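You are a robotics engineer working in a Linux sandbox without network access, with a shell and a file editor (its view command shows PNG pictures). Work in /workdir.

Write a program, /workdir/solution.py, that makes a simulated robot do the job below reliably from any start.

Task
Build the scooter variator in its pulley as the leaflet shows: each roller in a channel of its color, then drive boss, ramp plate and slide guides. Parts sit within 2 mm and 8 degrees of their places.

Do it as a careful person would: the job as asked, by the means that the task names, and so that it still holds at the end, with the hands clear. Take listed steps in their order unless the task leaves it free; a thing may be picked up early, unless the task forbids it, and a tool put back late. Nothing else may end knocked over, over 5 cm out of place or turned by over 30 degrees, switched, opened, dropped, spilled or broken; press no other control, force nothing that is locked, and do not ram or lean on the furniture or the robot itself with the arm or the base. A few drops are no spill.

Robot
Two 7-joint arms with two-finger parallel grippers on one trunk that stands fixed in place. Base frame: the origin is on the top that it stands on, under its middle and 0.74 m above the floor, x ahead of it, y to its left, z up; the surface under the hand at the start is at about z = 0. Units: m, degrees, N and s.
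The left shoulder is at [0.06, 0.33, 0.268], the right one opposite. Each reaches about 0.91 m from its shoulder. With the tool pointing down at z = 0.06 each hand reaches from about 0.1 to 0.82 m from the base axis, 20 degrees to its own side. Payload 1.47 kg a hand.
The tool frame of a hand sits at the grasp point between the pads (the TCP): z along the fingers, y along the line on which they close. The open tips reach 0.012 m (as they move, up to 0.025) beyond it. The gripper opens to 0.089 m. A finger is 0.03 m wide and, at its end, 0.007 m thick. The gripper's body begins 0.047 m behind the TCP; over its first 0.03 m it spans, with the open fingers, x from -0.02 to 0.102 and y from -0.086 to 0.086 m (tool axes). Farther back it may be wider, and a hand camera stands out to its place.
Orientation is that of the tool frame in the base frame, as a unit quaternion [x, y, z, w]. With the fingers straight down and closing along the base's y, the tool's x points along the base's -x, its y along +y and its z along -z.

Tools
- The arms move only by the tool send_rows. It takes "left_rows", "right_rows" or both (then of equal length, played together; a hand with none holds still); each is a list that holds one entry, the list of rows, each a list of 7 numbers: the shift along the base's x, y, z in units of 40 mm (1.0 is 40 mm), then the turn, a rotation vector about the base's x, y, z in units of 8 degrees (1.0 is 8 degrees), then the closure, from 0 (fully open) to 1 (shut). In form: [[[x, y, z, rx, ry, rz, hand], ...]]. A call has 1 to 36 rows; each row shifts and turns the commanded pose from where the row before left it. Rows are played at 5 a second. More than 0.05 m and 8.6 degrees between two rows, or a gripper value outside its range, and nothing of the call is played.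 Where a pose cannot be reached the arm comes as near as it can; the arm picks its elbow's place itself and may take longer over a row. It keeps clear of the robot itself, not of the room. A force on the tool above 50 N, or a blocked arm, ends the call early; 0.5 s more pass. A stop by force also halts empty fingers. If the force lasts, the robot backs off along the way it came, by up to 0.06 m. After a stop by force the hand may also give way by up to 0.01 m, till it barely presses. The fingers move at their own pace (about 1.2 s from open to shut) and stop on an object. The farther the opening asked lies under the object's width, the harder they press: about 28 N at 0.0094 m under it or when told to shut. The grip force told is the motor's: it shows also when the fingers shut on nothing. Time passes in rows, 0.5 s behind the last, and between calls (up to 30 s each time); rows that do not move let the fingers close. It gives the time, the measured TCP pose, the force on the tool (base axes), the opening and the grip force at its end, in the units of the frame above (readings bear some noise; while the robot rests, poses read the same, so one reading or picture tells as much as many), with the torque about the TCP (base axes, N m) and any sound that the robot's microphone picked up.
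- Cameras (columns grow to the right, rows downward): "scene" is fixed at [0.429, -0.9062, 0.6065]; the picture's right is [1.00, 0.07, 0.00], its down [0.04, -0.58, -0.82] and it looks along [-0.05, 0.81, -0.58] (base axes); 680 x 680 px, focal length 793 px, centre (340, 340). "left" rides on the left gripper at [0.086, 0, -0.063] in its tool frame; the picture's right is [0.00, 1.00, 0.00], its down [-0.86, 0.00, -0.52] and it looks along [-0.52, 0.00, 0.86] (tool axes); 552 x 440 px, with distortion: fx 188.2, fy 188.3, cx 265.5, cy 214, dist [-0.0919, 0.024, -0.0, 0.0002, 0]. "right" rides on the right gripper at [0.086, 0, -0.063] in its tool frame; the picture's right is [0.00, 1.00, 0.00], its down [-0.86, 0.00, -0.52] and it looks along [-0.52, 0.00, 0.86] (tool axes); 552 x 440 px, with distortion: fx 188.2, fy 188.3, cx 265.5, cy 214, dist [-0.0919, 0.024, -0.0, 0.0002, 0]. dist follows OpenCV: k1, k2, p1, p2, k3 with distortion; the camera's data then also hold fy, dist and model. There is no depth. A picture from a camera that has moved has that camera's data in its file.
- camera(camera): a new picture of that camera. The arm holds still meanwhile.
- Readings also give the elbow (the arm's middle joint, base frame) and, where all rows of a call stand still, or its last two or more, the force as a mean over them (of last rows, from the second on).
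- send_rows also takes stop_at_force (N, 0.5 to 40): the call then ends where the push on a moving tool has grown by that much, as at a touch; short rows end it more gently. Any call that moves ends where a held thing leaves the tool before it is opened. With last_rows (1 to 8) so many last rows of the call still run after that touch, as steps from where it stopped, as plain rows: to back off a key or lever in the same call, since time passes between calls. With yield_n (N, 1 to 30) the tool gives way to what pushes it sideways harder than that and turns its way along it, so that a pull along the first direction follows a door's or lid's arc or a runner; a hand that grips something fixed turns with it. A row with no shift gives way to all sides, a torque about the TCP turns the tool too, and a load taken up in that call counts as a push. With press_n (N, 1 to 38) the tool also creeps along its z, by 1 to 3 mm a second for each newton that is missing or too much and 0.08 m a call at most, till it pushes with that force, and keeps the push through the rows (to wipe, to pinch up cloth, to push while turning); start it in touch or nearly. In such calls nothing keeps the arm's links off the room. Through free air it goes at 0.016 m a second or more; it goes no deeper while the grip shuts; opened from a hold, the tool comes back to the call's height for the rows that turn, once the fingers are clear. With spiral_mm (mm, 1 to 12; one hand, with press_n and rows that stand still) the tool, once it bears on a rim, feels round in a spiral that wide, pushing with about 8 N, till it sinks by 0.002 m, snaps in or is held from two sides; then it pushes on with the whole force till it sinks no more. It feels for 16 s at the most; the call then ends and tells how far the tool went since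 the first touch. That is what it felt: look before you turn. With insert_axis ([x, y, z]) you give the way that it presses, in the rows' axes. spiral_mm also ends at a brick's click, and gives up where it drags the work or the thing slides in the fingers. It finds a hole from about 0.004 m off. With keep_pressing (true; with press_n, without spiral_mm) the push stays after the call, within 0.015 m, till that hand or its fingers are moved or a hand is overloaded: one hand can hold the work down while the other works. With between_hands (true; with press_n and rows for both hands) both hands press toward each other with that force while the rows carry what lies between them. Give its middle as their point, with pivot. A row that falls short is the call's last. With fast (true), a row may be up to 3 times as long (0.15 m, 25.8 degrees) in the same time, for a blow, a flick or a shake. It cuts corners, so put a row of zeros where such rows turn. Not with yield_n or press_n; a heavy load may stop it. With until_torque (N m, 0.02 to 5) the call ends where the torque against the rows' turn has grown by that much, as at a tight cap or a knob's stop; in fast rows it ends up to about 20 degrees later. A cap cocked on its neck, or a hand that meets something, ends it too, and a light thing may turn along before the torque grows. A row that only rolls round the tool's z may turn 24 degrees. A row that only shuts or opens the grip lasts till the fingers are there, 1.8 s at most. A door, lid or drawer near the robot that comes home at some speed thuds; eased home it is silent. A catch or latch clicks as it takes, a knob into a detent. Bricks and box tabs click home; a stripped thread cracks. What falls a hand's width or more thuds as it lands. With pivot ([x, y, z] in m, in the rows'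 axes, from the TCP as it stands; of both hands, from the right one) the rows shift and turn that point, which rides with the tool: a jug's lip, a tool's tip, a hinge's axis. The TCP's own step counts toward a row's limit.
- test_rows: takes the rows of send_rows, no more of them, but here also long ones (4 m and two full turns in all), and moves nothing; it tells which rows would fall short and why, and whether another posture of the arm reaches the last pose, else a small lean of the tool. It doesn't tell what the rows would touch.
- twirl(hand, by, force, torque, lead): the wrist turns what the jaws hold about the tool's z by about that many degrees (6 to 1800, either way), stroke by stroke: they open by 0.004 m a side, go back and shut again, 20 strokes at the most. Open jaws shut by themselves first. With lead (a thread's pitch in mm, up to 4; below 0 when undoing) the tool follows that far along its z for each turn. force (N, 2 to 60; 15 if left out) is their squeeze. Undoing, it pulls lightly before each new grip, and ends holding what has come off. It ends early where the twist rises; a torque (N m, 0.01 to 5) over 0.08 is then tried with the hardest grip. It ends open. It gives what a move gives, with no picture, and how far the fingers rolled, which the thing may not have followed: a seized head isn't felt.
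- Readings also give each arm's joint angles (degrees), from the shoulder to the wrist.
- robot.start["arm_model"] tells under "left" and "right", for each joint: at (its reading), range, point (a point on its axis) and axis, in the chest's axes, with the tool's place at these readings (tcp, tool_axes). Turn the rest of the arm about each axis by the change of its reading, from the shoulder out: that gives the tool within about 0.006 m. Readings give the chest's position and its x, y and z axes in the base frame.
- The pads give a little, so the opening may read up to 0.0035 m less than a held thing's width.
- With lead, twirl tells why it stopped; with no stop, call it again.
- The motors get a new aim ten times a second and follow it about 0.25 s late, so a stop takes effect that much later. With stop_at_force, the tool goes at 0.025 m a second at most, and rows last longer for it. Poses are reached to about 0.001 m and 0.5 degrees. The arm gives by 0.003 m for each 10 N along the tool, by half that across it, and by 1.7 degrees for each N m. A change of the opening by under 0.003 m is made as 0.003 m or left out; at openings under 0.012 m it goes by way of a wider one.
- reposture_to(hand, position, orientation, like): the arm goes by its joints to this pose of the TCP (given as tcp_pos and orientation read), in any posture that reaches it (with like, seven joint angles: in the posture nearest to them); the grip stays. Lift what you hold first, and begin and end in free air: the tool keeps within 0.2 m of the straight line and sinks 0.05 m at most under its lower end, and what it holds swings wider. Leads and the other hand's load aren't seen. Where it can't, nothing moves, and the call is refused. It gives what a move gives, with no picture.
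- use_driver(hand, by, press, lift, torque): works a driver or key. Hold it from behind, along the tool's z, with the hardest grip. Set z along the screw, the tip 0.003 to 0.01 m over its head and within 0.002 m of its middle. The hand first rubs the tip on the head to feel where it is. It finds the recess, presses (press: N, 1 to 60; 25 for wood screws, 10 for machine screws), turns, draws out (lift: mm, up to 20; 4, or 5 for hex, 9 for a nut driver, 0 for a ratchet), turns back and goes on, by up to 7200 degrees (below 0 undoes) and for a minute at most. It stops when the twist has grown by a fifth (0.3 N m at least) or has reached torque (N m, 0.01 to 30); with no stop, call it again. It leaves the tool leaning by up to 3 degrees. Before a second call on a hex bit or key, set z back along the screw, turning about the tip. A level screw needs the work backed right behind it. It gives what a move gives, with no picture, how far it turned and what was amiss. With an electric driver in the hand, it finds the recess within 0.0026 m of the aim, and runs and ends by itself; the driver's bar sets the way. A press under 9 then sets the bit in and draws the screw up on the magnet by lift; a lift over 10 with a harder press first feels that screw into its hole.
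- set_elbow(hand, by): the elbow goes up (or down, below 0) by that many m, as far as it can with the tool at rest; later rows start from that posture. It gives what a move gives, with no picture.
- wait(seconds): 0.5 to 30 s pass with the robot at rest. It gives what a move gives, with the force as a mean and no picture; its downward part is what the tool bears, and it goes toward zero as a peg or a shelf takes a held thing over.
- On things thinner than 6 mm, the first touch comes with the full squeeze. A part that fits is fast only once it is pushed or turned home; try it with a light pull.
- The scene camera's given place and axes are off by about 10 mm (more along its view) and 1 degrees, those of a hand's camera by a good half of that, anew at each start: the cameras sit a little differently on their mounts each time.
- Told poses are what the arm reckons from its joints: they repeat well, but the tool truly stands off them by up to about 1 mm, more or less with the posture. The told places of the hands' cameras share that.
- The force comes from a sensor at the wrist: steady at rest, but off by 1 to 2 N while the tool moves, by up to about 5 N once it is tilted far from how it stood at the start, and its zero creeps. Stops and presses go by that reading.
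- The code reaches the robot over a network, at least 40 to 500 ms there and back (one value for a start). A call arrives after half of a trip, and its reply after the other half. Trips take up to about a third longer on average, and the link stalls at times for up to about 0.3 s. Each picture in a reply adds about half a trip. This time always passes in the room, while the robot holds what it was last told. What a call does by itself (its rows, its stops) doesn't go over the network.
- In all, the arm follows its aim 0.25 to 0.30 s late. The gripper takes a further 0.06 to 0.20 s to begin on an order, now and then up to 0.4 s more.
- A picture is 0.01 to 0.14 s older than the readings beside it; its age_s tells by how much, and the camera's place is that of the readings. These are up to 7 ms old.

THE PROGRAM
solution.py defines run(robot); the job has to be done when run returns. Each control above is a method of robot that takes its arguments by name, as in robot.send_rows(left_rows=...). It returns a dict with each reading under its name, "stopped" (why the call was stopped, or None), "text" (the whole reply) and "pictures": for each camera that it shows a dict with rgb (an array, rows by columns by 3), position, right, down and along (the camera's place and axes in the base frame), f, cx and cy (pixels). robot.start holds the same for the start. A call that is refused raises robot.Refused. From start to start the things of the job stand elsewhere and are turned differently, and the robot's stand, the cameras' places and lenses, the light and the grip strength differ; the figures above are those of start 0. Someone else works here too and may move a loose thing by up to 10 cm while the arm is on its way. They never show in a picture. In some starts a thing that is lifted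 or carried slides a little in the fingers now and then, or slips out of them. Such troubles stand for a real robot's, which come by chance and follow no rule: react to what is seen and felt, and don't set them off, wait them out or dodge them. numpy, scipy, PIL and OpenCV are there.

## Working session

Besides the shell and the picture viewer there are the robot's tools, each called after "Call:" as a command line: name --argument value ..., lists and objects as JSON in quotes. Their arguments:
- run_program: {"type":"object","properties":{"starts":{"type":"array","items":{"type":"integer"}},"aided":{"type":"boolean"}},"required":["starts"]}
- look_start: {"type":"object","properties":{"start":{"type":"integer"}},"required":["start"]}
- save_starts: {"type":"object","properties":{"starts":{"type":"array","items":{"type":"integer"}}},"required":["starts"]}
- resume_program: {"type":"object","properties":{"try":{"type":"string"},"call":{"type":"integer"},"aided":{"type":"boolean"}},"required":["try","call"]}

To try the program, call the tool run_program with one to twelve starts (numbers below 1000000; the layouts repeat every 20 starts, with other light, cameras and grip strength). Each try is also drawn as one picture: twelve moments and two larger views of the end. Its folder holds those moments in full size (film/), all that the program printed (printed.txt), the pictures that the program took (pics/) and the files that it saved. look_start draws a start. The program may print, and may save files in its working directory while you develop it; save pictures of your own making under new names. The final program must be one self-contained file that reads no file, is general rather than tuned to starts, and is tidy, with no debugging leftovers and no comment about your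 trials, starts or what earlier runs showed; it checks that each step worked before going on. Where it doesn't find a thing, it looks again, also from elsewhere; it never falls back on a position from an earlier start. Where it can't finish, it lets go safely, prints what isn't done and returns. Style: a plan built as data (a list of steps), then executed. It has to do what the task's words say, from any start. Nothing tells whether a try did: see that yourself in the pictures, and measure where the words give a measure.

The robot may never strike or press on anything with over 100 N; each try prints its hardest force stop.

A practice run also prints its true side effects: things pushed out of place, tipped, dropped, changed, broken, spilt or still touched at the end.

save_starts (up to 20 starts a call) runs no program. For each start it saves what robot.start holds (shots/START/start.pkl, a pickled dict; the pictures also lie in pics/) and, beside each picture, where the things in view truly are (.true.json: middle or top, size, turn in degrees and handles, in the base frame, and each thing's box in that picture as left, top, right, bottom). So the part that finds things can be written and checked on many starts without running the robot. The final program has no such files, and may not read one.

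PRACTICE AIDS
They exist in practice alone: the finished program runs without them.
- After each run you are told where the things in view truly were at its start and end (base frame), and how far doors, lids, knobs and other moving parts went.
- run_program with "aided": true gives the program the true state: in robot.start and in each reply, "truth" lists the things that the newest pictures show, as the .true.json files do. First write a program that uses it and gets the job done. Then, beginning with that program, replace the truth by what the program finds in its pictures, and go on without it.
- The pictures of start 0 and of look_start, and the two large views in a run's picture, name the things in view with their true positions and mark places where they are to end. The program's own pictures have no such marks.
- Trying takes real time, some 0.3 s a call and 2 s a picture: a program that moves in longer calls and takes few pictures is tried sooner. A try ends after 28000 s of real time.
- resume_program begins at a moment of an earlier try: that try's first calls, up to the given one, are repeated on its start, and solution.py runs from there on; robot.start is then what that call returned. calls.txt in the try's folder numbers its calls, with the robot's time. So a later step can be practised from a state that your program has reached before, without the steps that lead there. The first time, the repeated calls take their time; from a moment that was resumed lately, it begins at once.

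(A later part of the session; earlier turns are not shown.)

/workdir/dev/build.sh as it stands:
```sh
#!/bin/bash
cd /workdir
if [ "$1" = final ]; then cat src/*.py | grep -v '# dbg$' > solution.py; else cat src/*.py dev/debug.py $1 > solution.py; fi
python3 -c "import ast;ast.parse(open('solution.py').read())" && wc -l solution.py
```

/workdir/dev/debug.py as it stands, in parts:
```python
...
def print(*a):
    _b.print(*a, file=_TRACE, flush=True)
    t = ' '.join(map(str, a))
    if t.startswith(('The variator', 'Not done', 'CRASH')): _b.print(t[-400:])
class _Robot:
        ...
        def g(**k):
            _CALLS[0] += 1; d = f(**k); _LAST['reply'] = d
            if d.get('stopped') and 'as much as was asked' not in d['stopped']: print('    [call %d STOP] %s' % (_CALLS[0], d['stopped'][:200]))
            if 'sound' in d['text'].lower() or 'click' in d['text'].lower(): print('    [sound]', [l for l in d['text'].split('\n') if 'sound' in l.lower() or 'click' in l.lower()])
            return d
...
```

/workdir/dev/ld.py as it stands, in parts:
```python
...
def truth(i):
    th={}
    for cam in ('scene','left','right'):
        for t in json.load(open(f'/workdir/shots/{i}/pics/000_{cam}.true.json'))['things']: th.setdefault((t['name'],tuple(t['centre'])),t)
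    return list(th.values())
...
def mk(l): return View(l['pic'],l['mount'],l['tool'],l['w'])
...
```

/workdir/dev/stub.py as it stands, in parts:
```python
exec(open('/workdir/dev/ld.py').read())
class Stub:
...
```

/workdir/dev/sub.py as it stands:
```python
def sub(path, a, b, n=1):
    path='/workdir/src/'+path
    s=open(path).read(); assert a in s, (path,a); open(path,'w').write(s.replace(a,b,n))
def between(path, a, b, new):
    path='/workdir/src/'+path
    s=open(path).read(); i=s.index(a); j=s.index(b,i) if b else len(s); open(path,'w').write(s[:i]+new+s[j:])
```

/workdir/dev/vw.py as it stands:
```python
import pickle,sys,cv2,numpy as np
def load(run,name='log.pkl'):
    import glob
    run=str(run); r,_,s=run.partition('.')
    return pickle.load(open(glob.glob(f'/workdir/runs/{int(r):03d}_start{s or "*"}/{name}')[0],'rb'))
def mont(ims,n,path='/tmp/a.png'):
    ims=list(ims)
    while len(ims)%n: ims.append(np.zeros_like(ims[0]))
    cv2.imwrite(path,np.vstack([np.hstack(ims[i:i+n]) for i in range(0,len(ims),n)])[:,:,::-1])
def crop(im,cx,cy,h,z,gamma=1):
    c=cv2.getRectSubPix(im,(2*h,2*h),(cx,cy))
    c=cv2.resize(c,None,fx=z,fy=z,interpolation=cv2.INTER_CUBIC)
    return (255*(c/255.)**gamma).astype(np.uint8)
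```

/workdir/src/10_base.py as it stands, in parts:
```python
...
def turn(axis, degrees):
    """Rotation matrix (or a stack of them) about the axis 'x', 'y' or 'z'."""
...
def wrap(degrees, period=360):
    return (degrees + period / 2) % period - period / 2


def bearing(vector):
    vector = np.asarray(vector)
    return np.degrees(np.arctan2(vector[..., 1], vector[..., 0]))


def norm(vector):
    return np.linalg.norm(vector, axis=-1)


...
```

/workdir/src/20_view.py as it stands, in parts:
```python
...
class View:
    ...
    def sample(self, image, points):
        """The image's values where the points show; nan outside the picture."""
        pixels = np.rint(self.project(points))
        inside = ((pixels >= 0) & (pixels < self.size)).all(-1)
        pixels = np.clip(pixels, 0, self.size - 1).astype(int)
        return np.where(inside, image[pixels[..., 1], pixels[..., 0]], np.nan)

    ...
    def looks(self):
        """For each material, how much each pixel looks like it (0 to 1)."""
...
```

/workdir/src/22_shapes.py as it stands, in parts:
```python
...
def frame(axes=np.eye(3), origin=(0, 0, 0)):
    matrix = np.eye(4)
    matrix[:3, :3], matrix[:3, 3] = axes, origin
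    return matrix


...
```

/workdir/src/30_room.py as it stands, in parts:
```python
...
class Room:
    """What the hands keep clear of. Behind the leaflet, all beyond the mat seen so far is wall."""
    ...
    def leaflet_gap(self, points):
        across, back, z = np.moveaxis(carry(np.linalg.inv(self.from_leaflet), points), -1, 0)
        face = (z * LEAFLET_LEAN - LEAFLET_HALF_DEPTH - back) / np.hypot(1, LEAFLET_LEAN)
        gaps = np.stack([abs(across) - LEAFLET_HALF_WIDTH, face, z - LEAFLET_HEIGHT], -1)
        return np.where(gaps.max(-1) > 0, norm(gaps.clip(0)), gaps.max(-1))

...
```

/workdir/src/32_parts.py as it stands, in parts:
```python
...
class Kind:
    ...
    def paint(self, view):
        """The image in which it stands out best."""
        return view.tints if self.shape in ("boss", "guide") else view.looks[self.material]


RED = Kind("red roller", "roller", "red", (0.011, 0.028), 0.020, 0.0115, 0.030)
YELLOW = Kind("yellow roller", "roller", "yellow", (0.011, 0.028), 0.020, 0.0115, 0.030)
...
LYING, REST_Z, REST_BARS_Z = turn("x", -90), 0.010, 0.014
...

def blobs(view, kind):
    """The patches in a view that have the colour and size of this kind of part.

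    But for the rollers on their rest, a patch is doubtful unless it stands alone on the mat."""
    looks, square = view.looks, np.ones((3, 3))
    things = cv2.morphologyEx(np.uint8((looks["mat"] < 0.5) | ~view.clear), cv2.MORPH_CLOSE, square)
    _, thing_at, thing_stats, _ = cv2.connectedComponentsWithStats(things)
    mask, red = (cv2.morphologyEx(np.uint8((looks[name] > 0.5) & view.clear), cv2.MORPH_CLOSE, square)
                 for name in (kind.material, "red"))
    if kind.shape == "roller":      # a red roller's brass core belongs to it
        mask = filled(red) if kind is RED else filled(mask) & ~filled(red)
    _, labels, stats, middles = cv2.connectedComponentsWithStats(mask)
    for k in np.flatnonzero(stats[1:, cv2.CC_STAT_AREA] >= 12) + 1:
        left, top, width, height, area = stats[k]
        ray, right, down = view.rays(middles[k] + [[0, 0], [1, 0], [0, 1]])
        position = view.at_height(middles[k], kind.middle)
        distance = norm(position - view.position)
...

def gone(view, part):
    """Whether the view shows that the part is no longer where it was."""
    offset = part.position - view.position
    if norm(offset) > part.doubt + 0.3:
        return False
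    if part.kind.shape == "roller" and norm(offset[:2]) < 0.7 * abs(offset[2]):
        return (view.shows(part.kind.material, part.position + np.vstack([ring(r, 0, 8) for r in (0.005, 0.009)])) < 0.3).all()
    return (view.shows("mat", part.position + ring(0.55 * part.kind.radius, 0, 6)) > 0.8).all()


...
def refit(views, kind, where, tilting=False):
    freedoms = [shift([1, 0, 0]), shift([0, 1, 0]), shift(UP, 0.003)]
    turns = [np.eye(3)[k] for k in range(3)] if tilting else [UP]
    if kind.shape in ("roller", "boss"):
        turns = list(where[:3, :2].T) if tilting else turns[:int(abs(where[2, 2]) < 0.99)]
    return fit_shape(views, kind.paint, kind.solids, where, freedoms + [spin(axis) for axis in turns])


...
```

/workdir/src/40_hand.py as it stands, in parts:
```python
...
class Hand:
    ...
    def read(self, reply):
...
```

View /tmp/a.png

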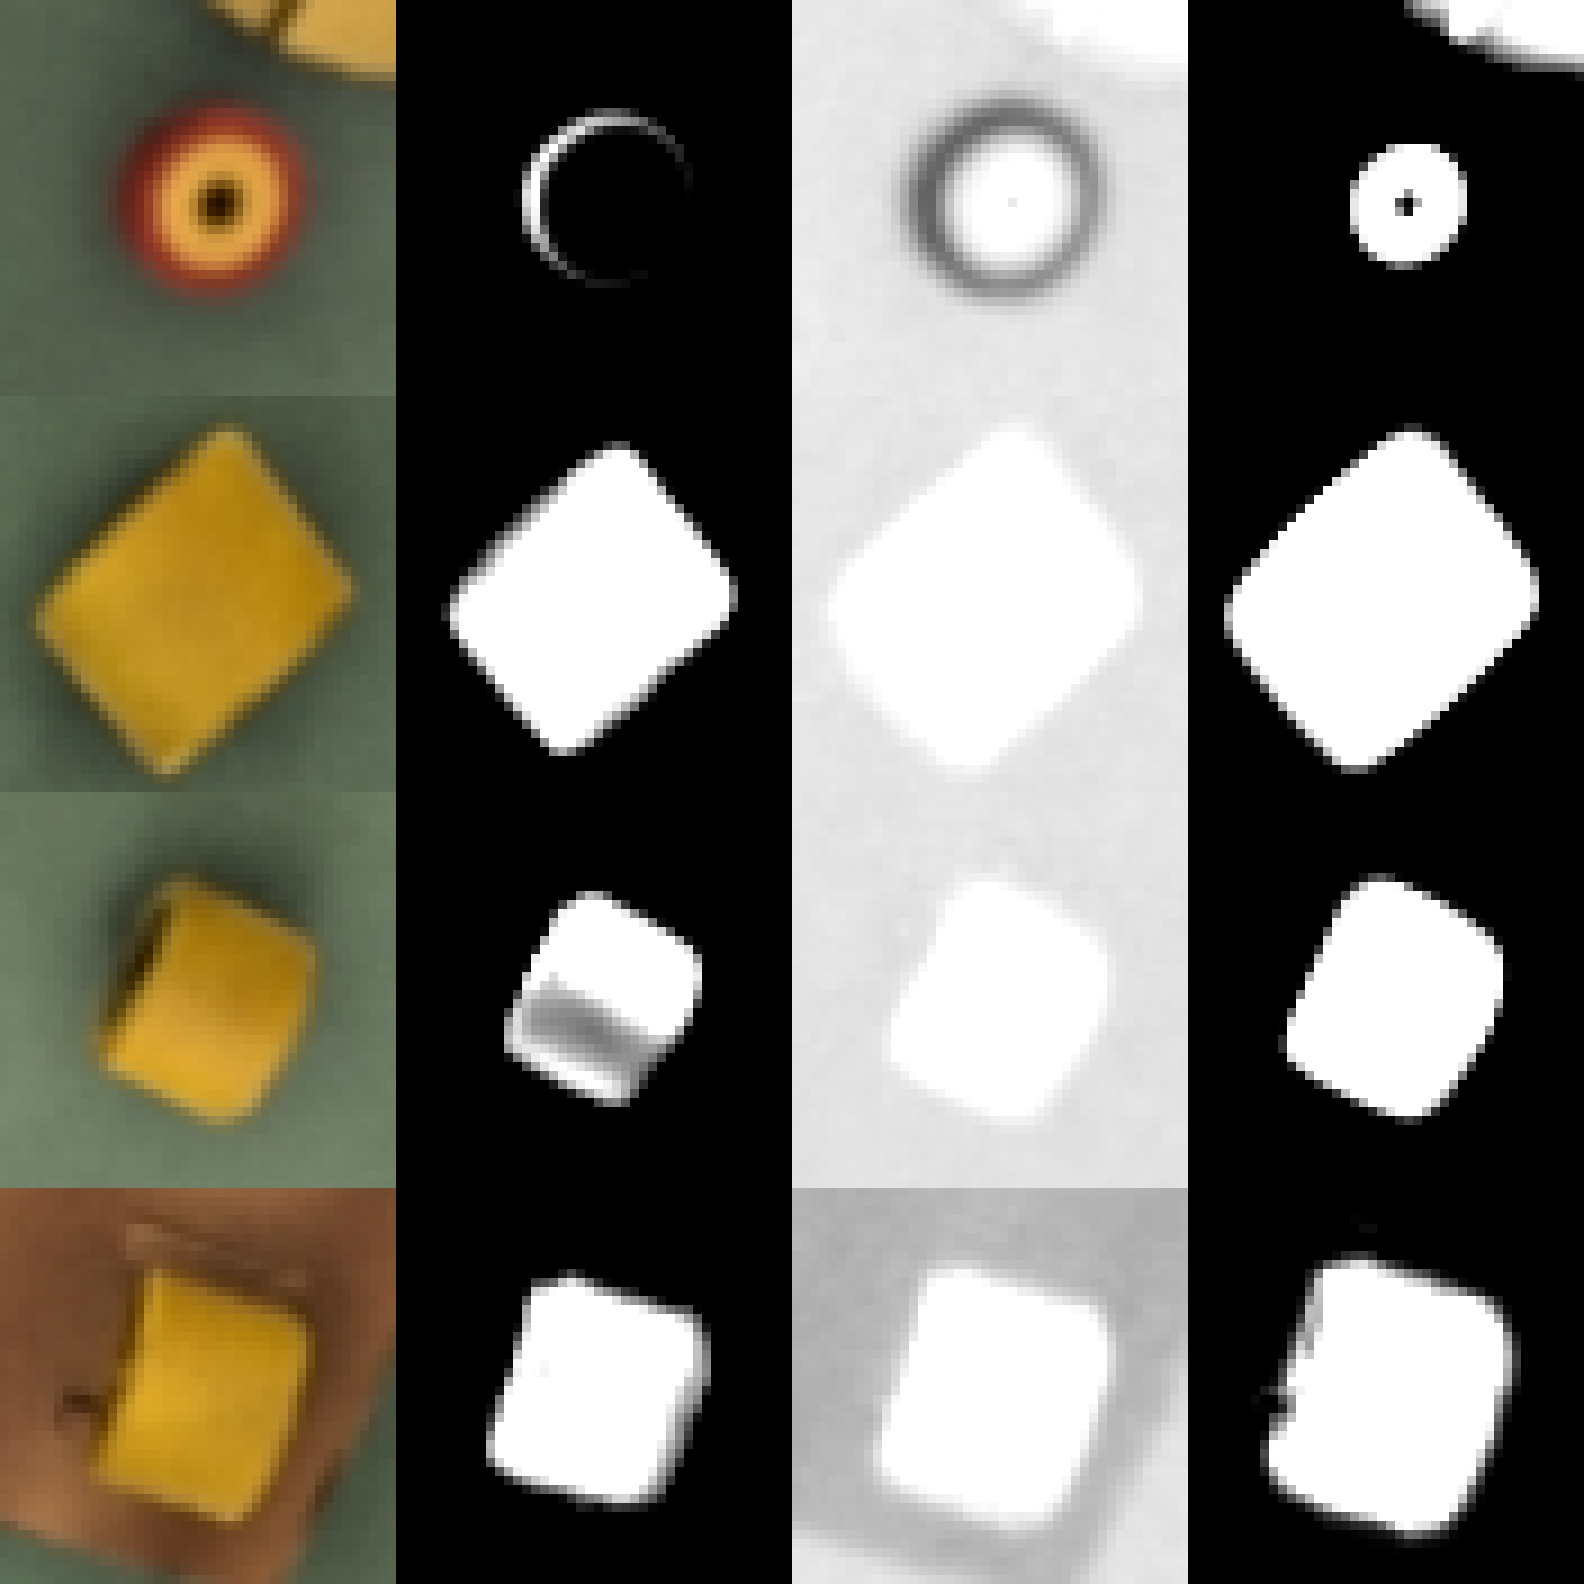

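```bash
cd /workdir; cat > /tmp/m.py <<'E'
exec(open('/workdir/dev/ld.py').read())
_p=print; print=lambda *a,**k:None
res={}
paints={'yellow':lambda v:v.looks['yellow'],'gold':lambda v:v.looks['gold'],'mix':lambda v:(v.looks['gold']+v.looks['yellow'])/2}
n=0
for run in ('28.4','28.2','28.13','28.16','28.18'):
    L=load(run)
    for i in range(len(L)-1):
        if L[i]['tag']=='examine' and L[i+1]['tag']=='examine' and L[i-1]['tag']!='examine':
            v=[mk(L[i]),mk(L[i+1])]
            T=sorted(L[i+1]['truth'],key=lambda t:norm(np.array(t['centre'])[:2]-L[i+1]['tool'][:2,3]))
            t=[t for t in T if t['name'] not in('roller rest','leaflet','variator pulley')][0]
            if t['name']!='yellow roller': continue
            out=[]
            for nm,p in paints.items():
                Kind.paint=lambda s,view:p(view)
                w=frame(turn('z',t['yaw']+5)@LYING,np.array(t['centre'])+[.001,.001,0]); f=refit(v,YELLOW,w); g=refit(v,YELLOW,frame(origin=w[:3,3]))
                out.append('%s %s %.1f m%.2f/%.2f'%(nm,((f.where[:3,3]-t['centre'])*1e3).round(1),wrap(bearing(f.where[:3,0])-t['yaw'],180),f.misfit,g.misfit))
            _p(run,i,t['centre'][2],' | '.join(out))
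E
python3 /tmp/m.py > /tmp/o1.txt &
cat > /tmp/m2.py <<'E'
src=open('/workdir/dev/ld.py').read()
exec(src)
import re
code=open('/workdir/src/32_parts.py').read(); code=code[code.index('def blobs'):code.index('def gone')]
for th in (0.5,0.2):
    exec(code.replace('(looks[name] > 0.5)','(looks[name] > (%f if name=="red" else 0.5))'%th))
    false=miss=tot=0
    for run in ('28.4','28.6','28.13','28.1','28.11'):
        L=load(run)
        for i,l in list(enumerate(L))[5:70:2]:
            v=mk(l); T=[np.array(t['centre']) for t in l['truth'] if t['name']=='red roller']; lf=[t for t in truth(int(run[3:])) if t['name']=='leaflet'][0]
            room=Room(np.r_[lf['centre'][:2],lf['yaw']])
            B=[p for p in blobs(v,RED) if norm(p.position[:2]-l['pulley'][:2])>.082 and room.leaflet_gap(np.linspace(v.position,p.position,30)).min()>0]
            f=[p for p in B if all(norm((p.position-t)[:2])>.025 for t in T)]
            m=[t for t in T if t[2]<.03 and v.sample(v.clear,t)>0 and norm((t-v.position)[:2])<1.5*v.position[2] and all(norm((p.position-t)[:2])>.025 for p in B)]
            false+=len(f); miss+=len(m); tot+=len(B)
            if f or m: print('   ',run,i,'false',[p.position[:2].round(2).tolist() for p in f],'miss',[t.tolist() for t in m])
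    print(th,'false',false,'miss',miss,'of',tot)
E
python3 /tmp/m2.py; wait; cat /tmp/o1.txt
```

```text
    28.6 13 false [] miss [[0.216, -0.117, 0.008]]
    28.6 25 false [] miss [[0.216, -0.117, 0.008]]
    28.6 29 false [[0.22, -0.09]] miss [[0.216, -0.117, 0.008]]
    28.6 35 false [] miss [[0.216, -0.117, 0.008]]
    28.6 39 false [] miss [[0.216, -0.117, 0.008]]
    28.6 41 false [] miss [[0.216, -0.117, 0.008]]
    28.6 47 false [] miss [[0.216, -0.117, 0.008]]
    28.6 51 false [] miss [[0.216, -0.117, 0.008]]
    28.6 57 false [] miss [[0.216, -0.117, 0.008]]
    28.6 59 false [] miss [[0.216, -0.117, 0.008]]
    28.6 61 false [] miss [[0.216, -0.117, 0.008]]
    28.6 63 false [] miss [[0.216, -0.117, 0.008]]
    28.6 65 false [] miss [[0.216, -0.117, 0.008]]
    28.6 67 false [] miss [[0.216, -0.117, 0.008]]
    28.1 13 false [[0.17, 0.2]] miss []
    28.1 29 false [] miss [[0.379, 0.501, 0.008]]
    28.1 31 false [] miss [[0.379, 0.501, 0.008]]
    28.1 39 false [] miss [[0.379, 0.501, 0.008]]
    28.1 47 false [] miss [[0.379, 0.501, 0.008]]
    28.1 49 false [] miss [[0.379, 0.501, 0.008]]
    28.1 65 false [] miss [[0.379, 0.501, 0.008]]
    28.1 67 false [] miss [[0.379, 0.501, 0.008]]
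0.5 false 2 miss 21 of 108
    28.6 57 false [] miss [[0.216, -0.117, 0.008]]
    28.6 67 false [] miss [[0.216, -0.117, 0.008]]
    28.1 13 false [[0.17, 0.2]] miss []
    28.1 29 false [] miss [[0.379, 0.501, 0.008]]
    28.1 31 false [] miss [[0.379, 0.501, 0.008]]
    28.1 47 false [] miss [[0.379, 0.501, 0.008]]
    28.1 49 false [] miss [[0.379, 0.501, 0.008]]
    28.1 65 false [] miss [[0.379, 0.501, 0.008]]
    28.1 67 false [] miss [[0.379, 0.501, 0.008]]
0.2 false 1 miss 8 of 120
28.4 32 0.02 yellow [ 1.2 -0.8 -0.7] -0.2 m0.07/0.26 | gold [ 0.9 -1.   2.2] 0.6 m0.18/0.25 | mix [ 1.1 -0.8  0.9] 0.2 m0.07/0.22
28.4 37 0.02 yellow [ 0.4 -1.2 -2.4] -0.2 m0.06/0.29 | gold [ 1.3 -0.6  1.5] 0.5 m0.11/0.39 | mix [ 0.9 -0.8 -0. ] 0.2 m0.04/0.31
28.4 42 0.01 yellow [ 1.   0.3 -4.1] 1.2 m0.14/0.20 | gold [1.1 0.  0.6] 1.8 m0.05/0.19 | mix [ 1.1  0.1 -0.6] 1.1 m0.05/0.17
28.4 47 0.02 yellow [-0.5  0.6 -0.5] -0.6 m0.05/0.22 | gold [-1.3  0.8  3.7] -1.0 m0.12/0.40 | mix [-0.3  0.8  0.4] -0.9 m0.04/0.28
28.4 52 0.01 yellow [ 0.8  0.1 -2.9] -0.5 m0.11/0.19 | gold [ 0.7 -0.2  0.2] 0.7 m0.04/0.18 | mix [ 0.7 -0.1 -0.9] -0.3 m0.03/0.18
28.2 20 0.02 yellow [ 0.8  0.7 -1.8] -0.5 m0.12/0.23 | gold [ 0.4 -0.1  2.5] 2.2 m0.12/0.20 | mix [0.6 0.4 1.1] -0.1 m0.06/0.21
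28.2 25 0.02 yellow [-0.   1.1 -2. ] -1.1 m0.04/0.21 | gold [-0.5  0.3  2. ] -0.9 m0.14/0.29 | mix [-0.2  0.8  0.1] -2.0 m0.05/0.22
28.2 30 0.02 yellow [ 0.1  1.5 -1.6] -0.3 m0.10/0.27 | gold [-0.3  2.3  5.4] -0.1 m0.11/0.22 | mix [-0.   1.8  1.1] -0.4 m0.05/0.20
28.13 22 0.02 yellow [ 0.5 -0.1 -2.4] -0.7 m0.06/0.21 | gold [-3.9 -3.3 12.5] -0.3 m0.08/0.31 | mix [-1.6 -1.7  5.2] 0.0 m0.06/0.23
28.13 38 0.02 yellow [ 1.2 -0.6 -1.3] -0.1 m0.06/0.25 | gold [ 1.6 -0.7  1.9] -1.1 m0.18/0.36 | mix [ 1.3 -0.6  0.5] -0.2 m0.08/0.27
28.13 43 0.02 yellow [ 0.8 -0.4 -1.7] 0.2 m0.06/0.24 | gold [ 1.  -1.   2.3] 0.0 m0.15/0.34 | mix [ 0.8 -0.6  0.6] -0.1 m0.06/0.27
28.13 48 0.02 yellow [ 0.2 -0.5 -1.2] 1.0 m0.05/0.17 | gold [-0.5 -0.2  2.1] -2.9 m0.18/0.26 | mix [-0.1 -0.3  0.1] -1.1 m0.06/0.18
28.13 53 0.01 yellow [ 0.5 -0.1 -2.5] 1.9 m0.12/0.14 | gold [-0.1  0.4  0.9] -0.1 m0.04/0.16 | mix [ 0.2  0.3 -0.4] 1.3 m0.04/0.14
28.16 20 0.02 yellow [ 0.   0.5 -1.3] -0.6 m0.06/0.24 | gold [0.5 0.2 3.1] -0.5 m0.16/0.32 | mix [0.2 0.3 1.4] -0.1 m0.07/0.24
28.16 25 0.02 yellow [ 0.6  0.4 -0.6] 0.3 m0.05/0.24 | gold [ 0.8 -0.4  3. ] -0.9 m0.17/0.21 | mix [0.7 0.1 1.2] 0.3 m0.06/0.17
28.16 30 0.02 yellow [-0.5 -0.4 -1.3] 0.2 m0.08/0.22 | gold [-1.3 -0.4  2.1] 0.2 m0.17/0.30 | mix [-0.9 -0.4  0.7] 0.2 m0.06/0.21
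28.18 27 0.02 yellow [0.8 1.1 0. ] 1.6 m0.07/0.22 | gold [0.4 1.7 3.7] -0.1 m0.10/0.22 | mix [0.6 1.4 1.6] 0.7 m0.04/0.19
28.18 32 0.02 yellow [ 0.   0.5 -0.7] 0.5 m0.08/0.20 | gold [-0.6  0.8  2.5] -1.2 m0.16/0.28 | mix [-0.3  0.6  1. ] 0.9 m0.07/0.21
28.18 37 0.02 yellow [ 0.6 -0.2 -1.2] 1.3 m0.05/0.17 | gold [0.4 0.4 2.2] -1.3 m0.13/0.23 | mix [0.5 0.1 0.1] 0.3 m0.04/0.17
```

```bash
cd /workdir; python3 - <<'E'
exec(open('dev/sub.py').read())
sub('32_parts.py','''        return view.tints if self.shape in ("boss", "guide") else view.looks[self.material]''','''        if self is YELLOW:
            return (view.looks["yellow"] + view.looks["gold"]) / 2
        return view.tints if self.shape in ("boss", "guide") else view.looks[self.material]''')
sub('32_parts.py','''    mask, red = (cv2.morphologyEx(np.uint8((looks[name] > 0.5) & view.clear), cv2.MORPH_CLOSE, square)
                 for name in (kind.material, "red"))''','''    mask, red = (cv2.morphologyEx(np.uint8((looks[name] > least) & view.clear), cv2.MORPH_CLOSE, square)
                 for name, least in ((kind.material, 0.5), ("red", 0.2)))''')
sub('32_parts.py','"red", (0.011, 0.028)','"red", (0.009, 0.029)')
E
dev/build.sh
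```

```text
1902 solution.py
```

Call:
run_program --starts '[1,4,6,11,13,3,12,14]' --aided true

```text
start 1: the program ran to its end; ended at 658 s after 444 calls; force stops 0; side effects: none; picture: runs/029_start1/film.png
truly, at the start (base frame, m): red roller middle [0.284, 0.388, 0.02], turned -81.0 degrees; yellow roller middle [0.293, 0.336, 0.02], turned -81.0 degrees; red roller middle [0.301, 0.285, 0.02], turned -81.0 degrees; yellow roller middle [0.337, 0.396, 0.02], turned -81.0 degrees; red roller middle [0.346, 0.345, 0.02], turned -81.0 degrees; yellow roller middle [0.354, 0.294, 0.02], turned -81.0 degrees; drive boss middle [0.194, 0.342, 0.025], turned 83.0 degrees; ramp plate middle [0.201, -0.089, 0.01], turned -13.0 degrees; slide guide middle [0.332, -0.052, 0.008], turned -63.0 degrees; slide guide middle [0.311, -0.246, 0.008], turned 101.0 degrees; leaflet middle [0.578, 0.161, 0.133], turned -101.0 degrees; variator pulley middle [0.255, 0.15, 0.035], turned -90.0 degrees; roller rest middle [0.319, 0.34, 0.007], turned -81.0 degrees
truly, at the end (base frame, m): drive boss middle [0.256, 0.15, 0.041], turned -65.0 degrees; ramp plate middle [0.256, 0.15, 0.055], turned 32.0 degrees; slide guide middle [0.277, 0.191, 0.056], turned 62.0 degrees; slide guide middle [0.28, 0.111, 0.056], turned -58.0 degrees; slide guide middle [0.21, 0.149, 0.056], turned -178.0 degrees; variator pulley middle [0.256, 0.15, 0.035], turned -88.0 degrees; roller rest middle [0.319, 0.34, 0.007], turned -81.0 degrees; leaflet middle [0.578, 0.161, 0.133], turned -101.0 degrees
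The variator is built.

start 4: the program ran to its end; ended at 747 s after 488 calls; force stops 0; side effects: none; picture: runs/029_start4/film.png
truly, at the start (base frame, m): red roller middle [0.196, 0.397, 0.02], turned -73.0 degrees; yellow roller middle [0.211, 0.348, 0.02], turned -73.0 degrees; red roller middle [0.227, 0.298, 0.02], turned -73.0 degrees; yellow roller middle [0.247, 0.413, 0.02], turned -73.0 degrees; red roller middle [0.263, 0.364, 0.02], turned -73.0 degrees; yellow roller middle [0.278, 0.314, 0.02], turned -73.0 degrees; drive boss middle [0.215, -0.177, 0.025], turned 13.0 degrees; ramp plate middle [0.128, -0.044, 0.01], turned 108.0 degrees; slide guide middle [0.422, 0.237, 0.008], turned -110.0 degrees; slide guide middle [0.152, 0.111, 0.008], turned -99.0 degrees; slide guide middle [0.233, -0.003, 0.008], turned 24.0 degrees; leaflet middle [0.584, 0.168, 0.133], turned -97.0 degrees; variator pulley middle [0.255, 0.15, 0.035], turned -90.0 degrees; roller rest middle [0.237, 0.355, 0.007], turned -73.0 degrees
truly, at the end (base frame, m): red roller middle [0.23, 0.165, 0.036], turned -30.0 degrees; yellow roller middle [0.281, 0.136, 0.036], turned 151.0 degrees; red roller middle [0.256, 0.122, 0.036], turned -90.0 degrees; yellow roller middle [0.231, 0.136, 0.036], turned -150.0 degrees; red roller middle [0.281, 0.165, 0.036], turned -150.0 degrees; yellow roller middle [0.256, 0.179, 0.036], turned -90.0 degrees; drive boss middle [0.255, 0.151, 0.041], turned 43.0 degrees; ramp plate middle [0.255, 0.151, 0.055], turned 150.0 degrees; slide guide middle [0.278, 0.11, 0.056], turned -60.0 degrees; slide guide middle [0.209, 0.15, 0.056], turned 180.0 degrees; slide guide middle [0.279, 0.191, 0.056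], turned 60.0 degrees; variator pulley middle [0.256, 0.15, 0.035], turned -90.0 degrees; roller rest middle [0.237, 0.358, 0.007], turned -73.0 degrees; leaflet middle [0.584, 0.168, 0.133], turned -97.0 degrees
The variator is built.

start 6: the program ran to its end; ended at 676 s after 492 calls; force stops 0; side effects: none; picture: runs/029_start6/film.png
truly, at the start (base frame, m): red roller middle [0.225, 0.348, 0.02], turned -87.0 degrees; yellow roller middle [0.227, 0.296, 0.02], turned -87.0 degrees; red roller middle [0.23, 0.244, 0.02], turned -87.0 degrees; yellow roller middle [0.279, 0.35, 0.02], turned -87.0 degrees; red roller middle [0.281, 0.299, 0.02], turned -87.0 degrees; yellow roller middle [0.284, 0.247, 0.02], turned -87.0 degrees; drive boss middle [0.091, 0.163, 0.025], turned 152.0 degrees; ramp plate middle [0.27, -0.165, 0.01], turned 91.0 degrees; slide guide middle [0.316, -0.046, 0.008], turned 146.0 degrees; slide guide middle [0.342, 0.102, 0.008], turned -87.0 degrees; slide guide middle [0.098, 0.028, 0.008], turned -52.0 degrees; leaflet middle [0.528, 0.024, 0.133], turned -81.0 degrees; variator pulley middle [0.205, 0.1, 0.035], turned -90.0 degrees; roller rest middle [0.254, 0.297, 0.007], turned -87.0 degrees
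truly, at the end (base frame, m): drive boss middle [0.205, 0.1, 0.041], turned -148.0 degrees; ramp plate middle [0.205, 0.1, 0.055], turned 149.0 degrees; slide guide middle [0.228, 0.139, 0.056], turned 60.0 degrees; slide guide middle [0.159, 0.1, 0.056], turned 180.0 degrees; slide guide middle [0.228, 0.06, 0.056], turned -60.0 degrees; variator pulley middle [0.205, 0.1, 0.035], turned -90.0 degrees; roller rest middle [0.255, 0.297, 0.007], turned -87.0 degrees; leaflet middle [0.528, 0.024, 0.133], turned -81.0 degrees
The variator is built.

start 11: the program ran to its end; ended at 966 s after 535 calls; force stops 0; side effects: none; picture: runs/029_start11/film.png
truly, at the start (base frame, m): red roller middle [0.252, 0.398, 0.02], turned -63.0 degrees; yellow roller middle [0.276, 0.352, 0.02], turned -63.0 degrees; red roller middle [0.299, 0.305, 0.02], turned -63.0 degrees; yellow roller middle [0.3, 0.423, 0.02], turned -63.0 degrees; red roller middle [0.324, 0.376, 0.02], turned -63.0 degrees; yellow roller middle [0.347, 0.33, 0.02], turned -63.0 degrees; drive boss middle [0.099, -0.034, 0.025], turned -3.0 degrees; ramp plate middle [0.307, -0.106, 0.01], turned -23.0 degrees; slide guide middle [0.169, 0.038, 0.008], turned 47.0 degrees; slide guide middle [0.191, -0.176, 0.008], turned 177.0 degrees; slide guide middle [0.343, 0.112, 0.008], turned -127.0 degrees; leaflet middle [0.505, 0.05, 0.133], turned -88.0 degrees; variator pulley middle [0.205, 0.15, 0.035], turned -90.0 degrees
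truly, at the end (base frame, m): drive boss middle [0.205, 0.149, 0.041], turned -18.0 degrees; ramp plate middle [0.205, 0.149, 0.055], turned 27.0 degrees; slide guide middle [0.23, 0.188, 0.056], turned 59.0 degrees; slide guide middle [0.227, 0.109, 0.056], turned -63.0 degrees; slide guide middle [0.159, 0.152, 0.056], turned 177.0 degrees; variator pulley middle [0.205, 0.149, 0.035], turned -93.0 degrees; leaflet middle [0.505, 0.05, 0.133], turned -88.0 degrees; roller rest middle [0.3, 0.364, 0.007], turned -63.0 degrees
The variator is built.

start 13: the program ran to its end; ended at 165 s after 132 calls; force stops 0; side effects: none; picture: runs/029_start13/film.png
truly, at the start (base frame, m): red roller middle [0.072, -0.144, 0.02], turned -53.0 degrees; yellow roller middle [0.104, -0.185, 0.02], turned -53.0 degrees; red roller middle [0.135, -0.227, 0.02], turned -53.0 degrees; yellow roller middle [0.115, -0.111, 0.02], turned -53.0 degrees; red roller middle [0.147, -0.152, 0.02], turned -53.0 degrees; yellow roller middle [0.178, -0.194, 0.02], turned -53.0 degrees; drive boss middle [0.526, -0.246, 0.025], turned -26.0 degrees; ramp plate middle [0.522, -0.407, 0.01], turned -7.0 degrees; slide guide middle [0.489, -0.522, 0.008], turned -81.0 degrees; slide guide middle [0.274, -0.449, 0.008], turned 172.0 degrees; slide guide middle [0.328, -0.574, 0.008], turned -160.0 degrees; leaflet middle [0.614, -0.107, 0.133], turned -50.0 degrees; variator pulley middle [0.357, -0.279, 0.035], turned -45.0 degrees; roller rest middle [0.126, -0.169, 0.007], turned -53.0 degrees
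truly, at the end (base frame, m): red roller middle [0.329, -0.288, 0.036], turned 19.0 degrees; yellow roller middle [0.104, -0.186, 0.02], turned -53.0 degrees; red roller middle [0.136, -0.227, 0.02], turned -52.0 degrees; yellow roller middle [0.115, -0.112, 0.02], turned -53.0 degrees; red roller middle [0.363, -0.251, 0.036], turned -102.0 degrees; yellow roller middle [0.178, -0.195, 0.02], turned -53.0 degrees; drive boss middle [0.526, -0.246, 0.025], turned -26.0 degrees; ramp plate middle [0.522, -0.407, 0.01], turned -7.0 degrees; slide guide middle [0.489, -0.522, 0.008], turned -81.0 degrees; slide guide middle [0.274, -0.449, 0.008], turned 172.0 degrees; slide guide middle [0.328, -0.574, 0.008], turned -160.0 degrees; roller rest middle [0.126, -0.17, 0.007], turned -53.0 degrees; variator pulley middle [0.357, -0.279, 0.035], turned -42.0 degrees
Not done: red roller at 240 degrees, yellow roller at 60 degrees, yellow roller at 180 degrees, yellow roller at 300 degrees, drive boss, ramp plate, slide guide at 30 degrees, slide guide at 150 degrees, slide guide at 270 degrees

start 3: the program ran to its end; ended at 742 s after 536 calls; force stops 0; side effects: none; picture: runs/029_start3/film.png
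truly, at the start (base frame, m): red roller middle [0.301, 0.407, 0.02], turned -124.0 degrees; yellow roller middle [0.272, 0.364, 0.02], turned -124.0 degrees; red roller middle [0.242, 0.321, 0.02], turned -124.0 degrees; yellow roller middle [0.346, 0.376, 0.02], turned -124.0 degrees; red roller middle [0.316, 0.333, 0.02], turned -124.0 degrees; yellow roller middle [0.287, 0.29, 0.02], turned -124.0 degrees; drive boss middle [0.137, 0.172, 0.025], turned -111.0 degrees; ramp plate middle [0.293, -0.032, 0.01], turned 76.0 degrees; slide guide middle [0.198, -0.203, 0.008], turned 44.0 degrees; slide guide middle [0.273, -0.13, 0.008], turned -86.0 degrees; slide guide middle [0.149, 0.089, 0.008], turned 92.0 degrees; leaflet middle [0.561, 0.18, 0.133], turned -108.0 degrees; roller rest middle [0.294, 0.348, 0.007], turned -124.0 degrees; variator pulley middle [0.255, 0.15, 0.035], turned -90.0 degrees
truly, at the end (base frame, m): drive boss middle [0.255, 0.15, 0.041], turned -144.0 degrees; ramp plate middle [0.255, 0.15, 0.055], turned 146.0 degrees; slide guide middle [0.275, 0.109, 0.056], turned -65.0 degrees; slide guide middle [0.281, 0.188, 0.056], turned 57.0 degrees; slide guide middle [0.209, 0.153, 0.056], turned 177.0 degrees; variator pulley middle [0.255, 0.15, 0.035], turned -94.0 degrees; roller rest middle [0.294, 0.348, 0.007], turned -124.0 degrees; leaflet middle [0.561, 0.18, 0.133], turned -108.0 degrees
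The variator is built.

start 12: the program ran to its end; ended at 1123 s after 700 calls; force stops 0; side effects: none; picture: runs/029_start12/film.png
truly, at the start (base frame, m): red roller middle [0.326, 0.402, 0.02], turned -104.0 degrees; yellow roller middle [0.314, 0.351, 0.02], turned -104.0 degrees; red roller middle [0.302, 0.301, 0.02], turned -104.0 degrees; yellow roller middle [0.379, 0.389, 0.02], turned -104.0 degrees; red roller middle [0.366, 0.339, 0.02], turned -104.0 degrees; yellow roller middle [0.354, 0.288, 0.02], turned -104.0 degrees; drive boss middle [0.133, 0.141, 0.025], turned -92.0 degrees; ramp plate middle [0.334, -0.219, 0.01], turned 81.0 degrees; slide guide middle [0.22, -0.129, 0.008], turned 152.0 degrees; slide guide middle [0.393, 0.006, 0.008], turned 150.0 degrees; slide guide middle [0.352, -0.12, 0.008], turned 85.0 degrees; leaflet middle [0.592, 0.077, 0.133], turned -83.0 degrees; roller rest middle [0.34, 0.345, 0.007], turned -104.0 degrees; variator pulley middle [0.255, 0.1, 0.035], turned -90.0 degrees
truly, at the end (base frame, m): red roller middle [0.23, 0.084, 0.036], turned 34.0 degrees; yellow roller middle [0.257, 0.071, 0.036], turned -86.0 degrees; red roller middle [0.28, 0.087, 0.036], turned -26.0 degrees; yellow roller middle [0.278, 0.118, 0.041], turned 80.0 degrees; red roller middle [0.252, 0.129, 0.036], turned 94.0 degrees; yellow roller middle [0.229, 0.113, 0.036], turned 154.0 degrees; drive boss middle [0.133, 0.141, 0.025], turned -92.0 degrees; ramp plate middle [0.334, -0.219, 0.01], turned 81.0 degrees; slide guide middle [0.22, -0.129, 0.008], turned 152.0 degrees; slide guide middle [0.393, 0.006, 0.008], turned 150.0 degrees; slide guide middle [0.352, -0.12, 0.008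], turned 85.0 degrees; variator pulley middle [0.254, 0.1, 0.035], turned -146.0 degrees; roller rest middle [0.34, 0.345, 0.007], turned -104.0 degrees; leaflet middle [0.592, 0.077, 0.133], turned -83.0 degrees
Not done: yellow roller at 60 degrees, drive boss, ramp plate, slide guide at 30 degrees, slide guide at 150 degrees, slide guide at 270 degrees

start 14: the program ran to its end; ended at 1027 s after 629 calls; force stops 0; side effects: none; picture: runs/029_start14/film.png
truly, at the start (base frame, m): red roller middle [0.258, 0.365, 0.02], turned -92.0 degrees; yellow roller middle [0.256, 0.313, 0.02], turned -92.0 degrees; red roller middle [0.254, 0.261, 0.02], turned -92.0 degrees; yellow roller middle [0.312, 0.363, 0.02], turned -92.0 degrees; red roller middle [0.31, 0.311, 0.02], turned -92.0 degrees; yellow roller middle [0.308, 0.259, 0.02], turned -92.0 degrees; drive boss middle [0.381, 0.125, 0.025], turned -104.0 degrees; ramp plate middle [0.32, -0.097, 0.01], turned 93.0 degrees; slide guide middle [0.113, 0.084, 0.008], turned -56.0 degrees; slide guide middle [0.06, -0.148, 0.008], turned -26.0 degrees; slide guide middle [0.2, -0.214, 0.008], turned -42.0 degrees; leaflet middle [0.586, 0.082, 0.133], turned -94.0 degrees; variator pulley middle [0.255, 0.1, 0.035], turned -90.0 degrees; roller rest middle [0.283, 0.312, 0.007], turned -92.0 degrees
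truly, at the end (base frame, m): yellow roller middle [0.23, 0.085, 0.036], turned -151.0 degrees; drive boss middle [0.254, 0.099, 0.041], turned -136.0 degrees; ramp plate middle [0.254, 0.099, 0.055], turned 150.0 degrees; slide guide middle [0.278, 0.139, 0.056], turned 59.0 degrees; slide guide middle [0.278, 0.059, 0.056], turned -60.0 degrees; slide guide middle [0.209, 0.1, 0.056], turned 179.0 degrees; variator pulley middle [0.255, 0.099, 0.035], turned -91.0 degrees; roller rest middle [0.283, 0.312, 0.007], turned -92.0 degrees; leaflet middle [0.586, 0.082, 0.133], turned -94.0 degrees
The variator is built.
```

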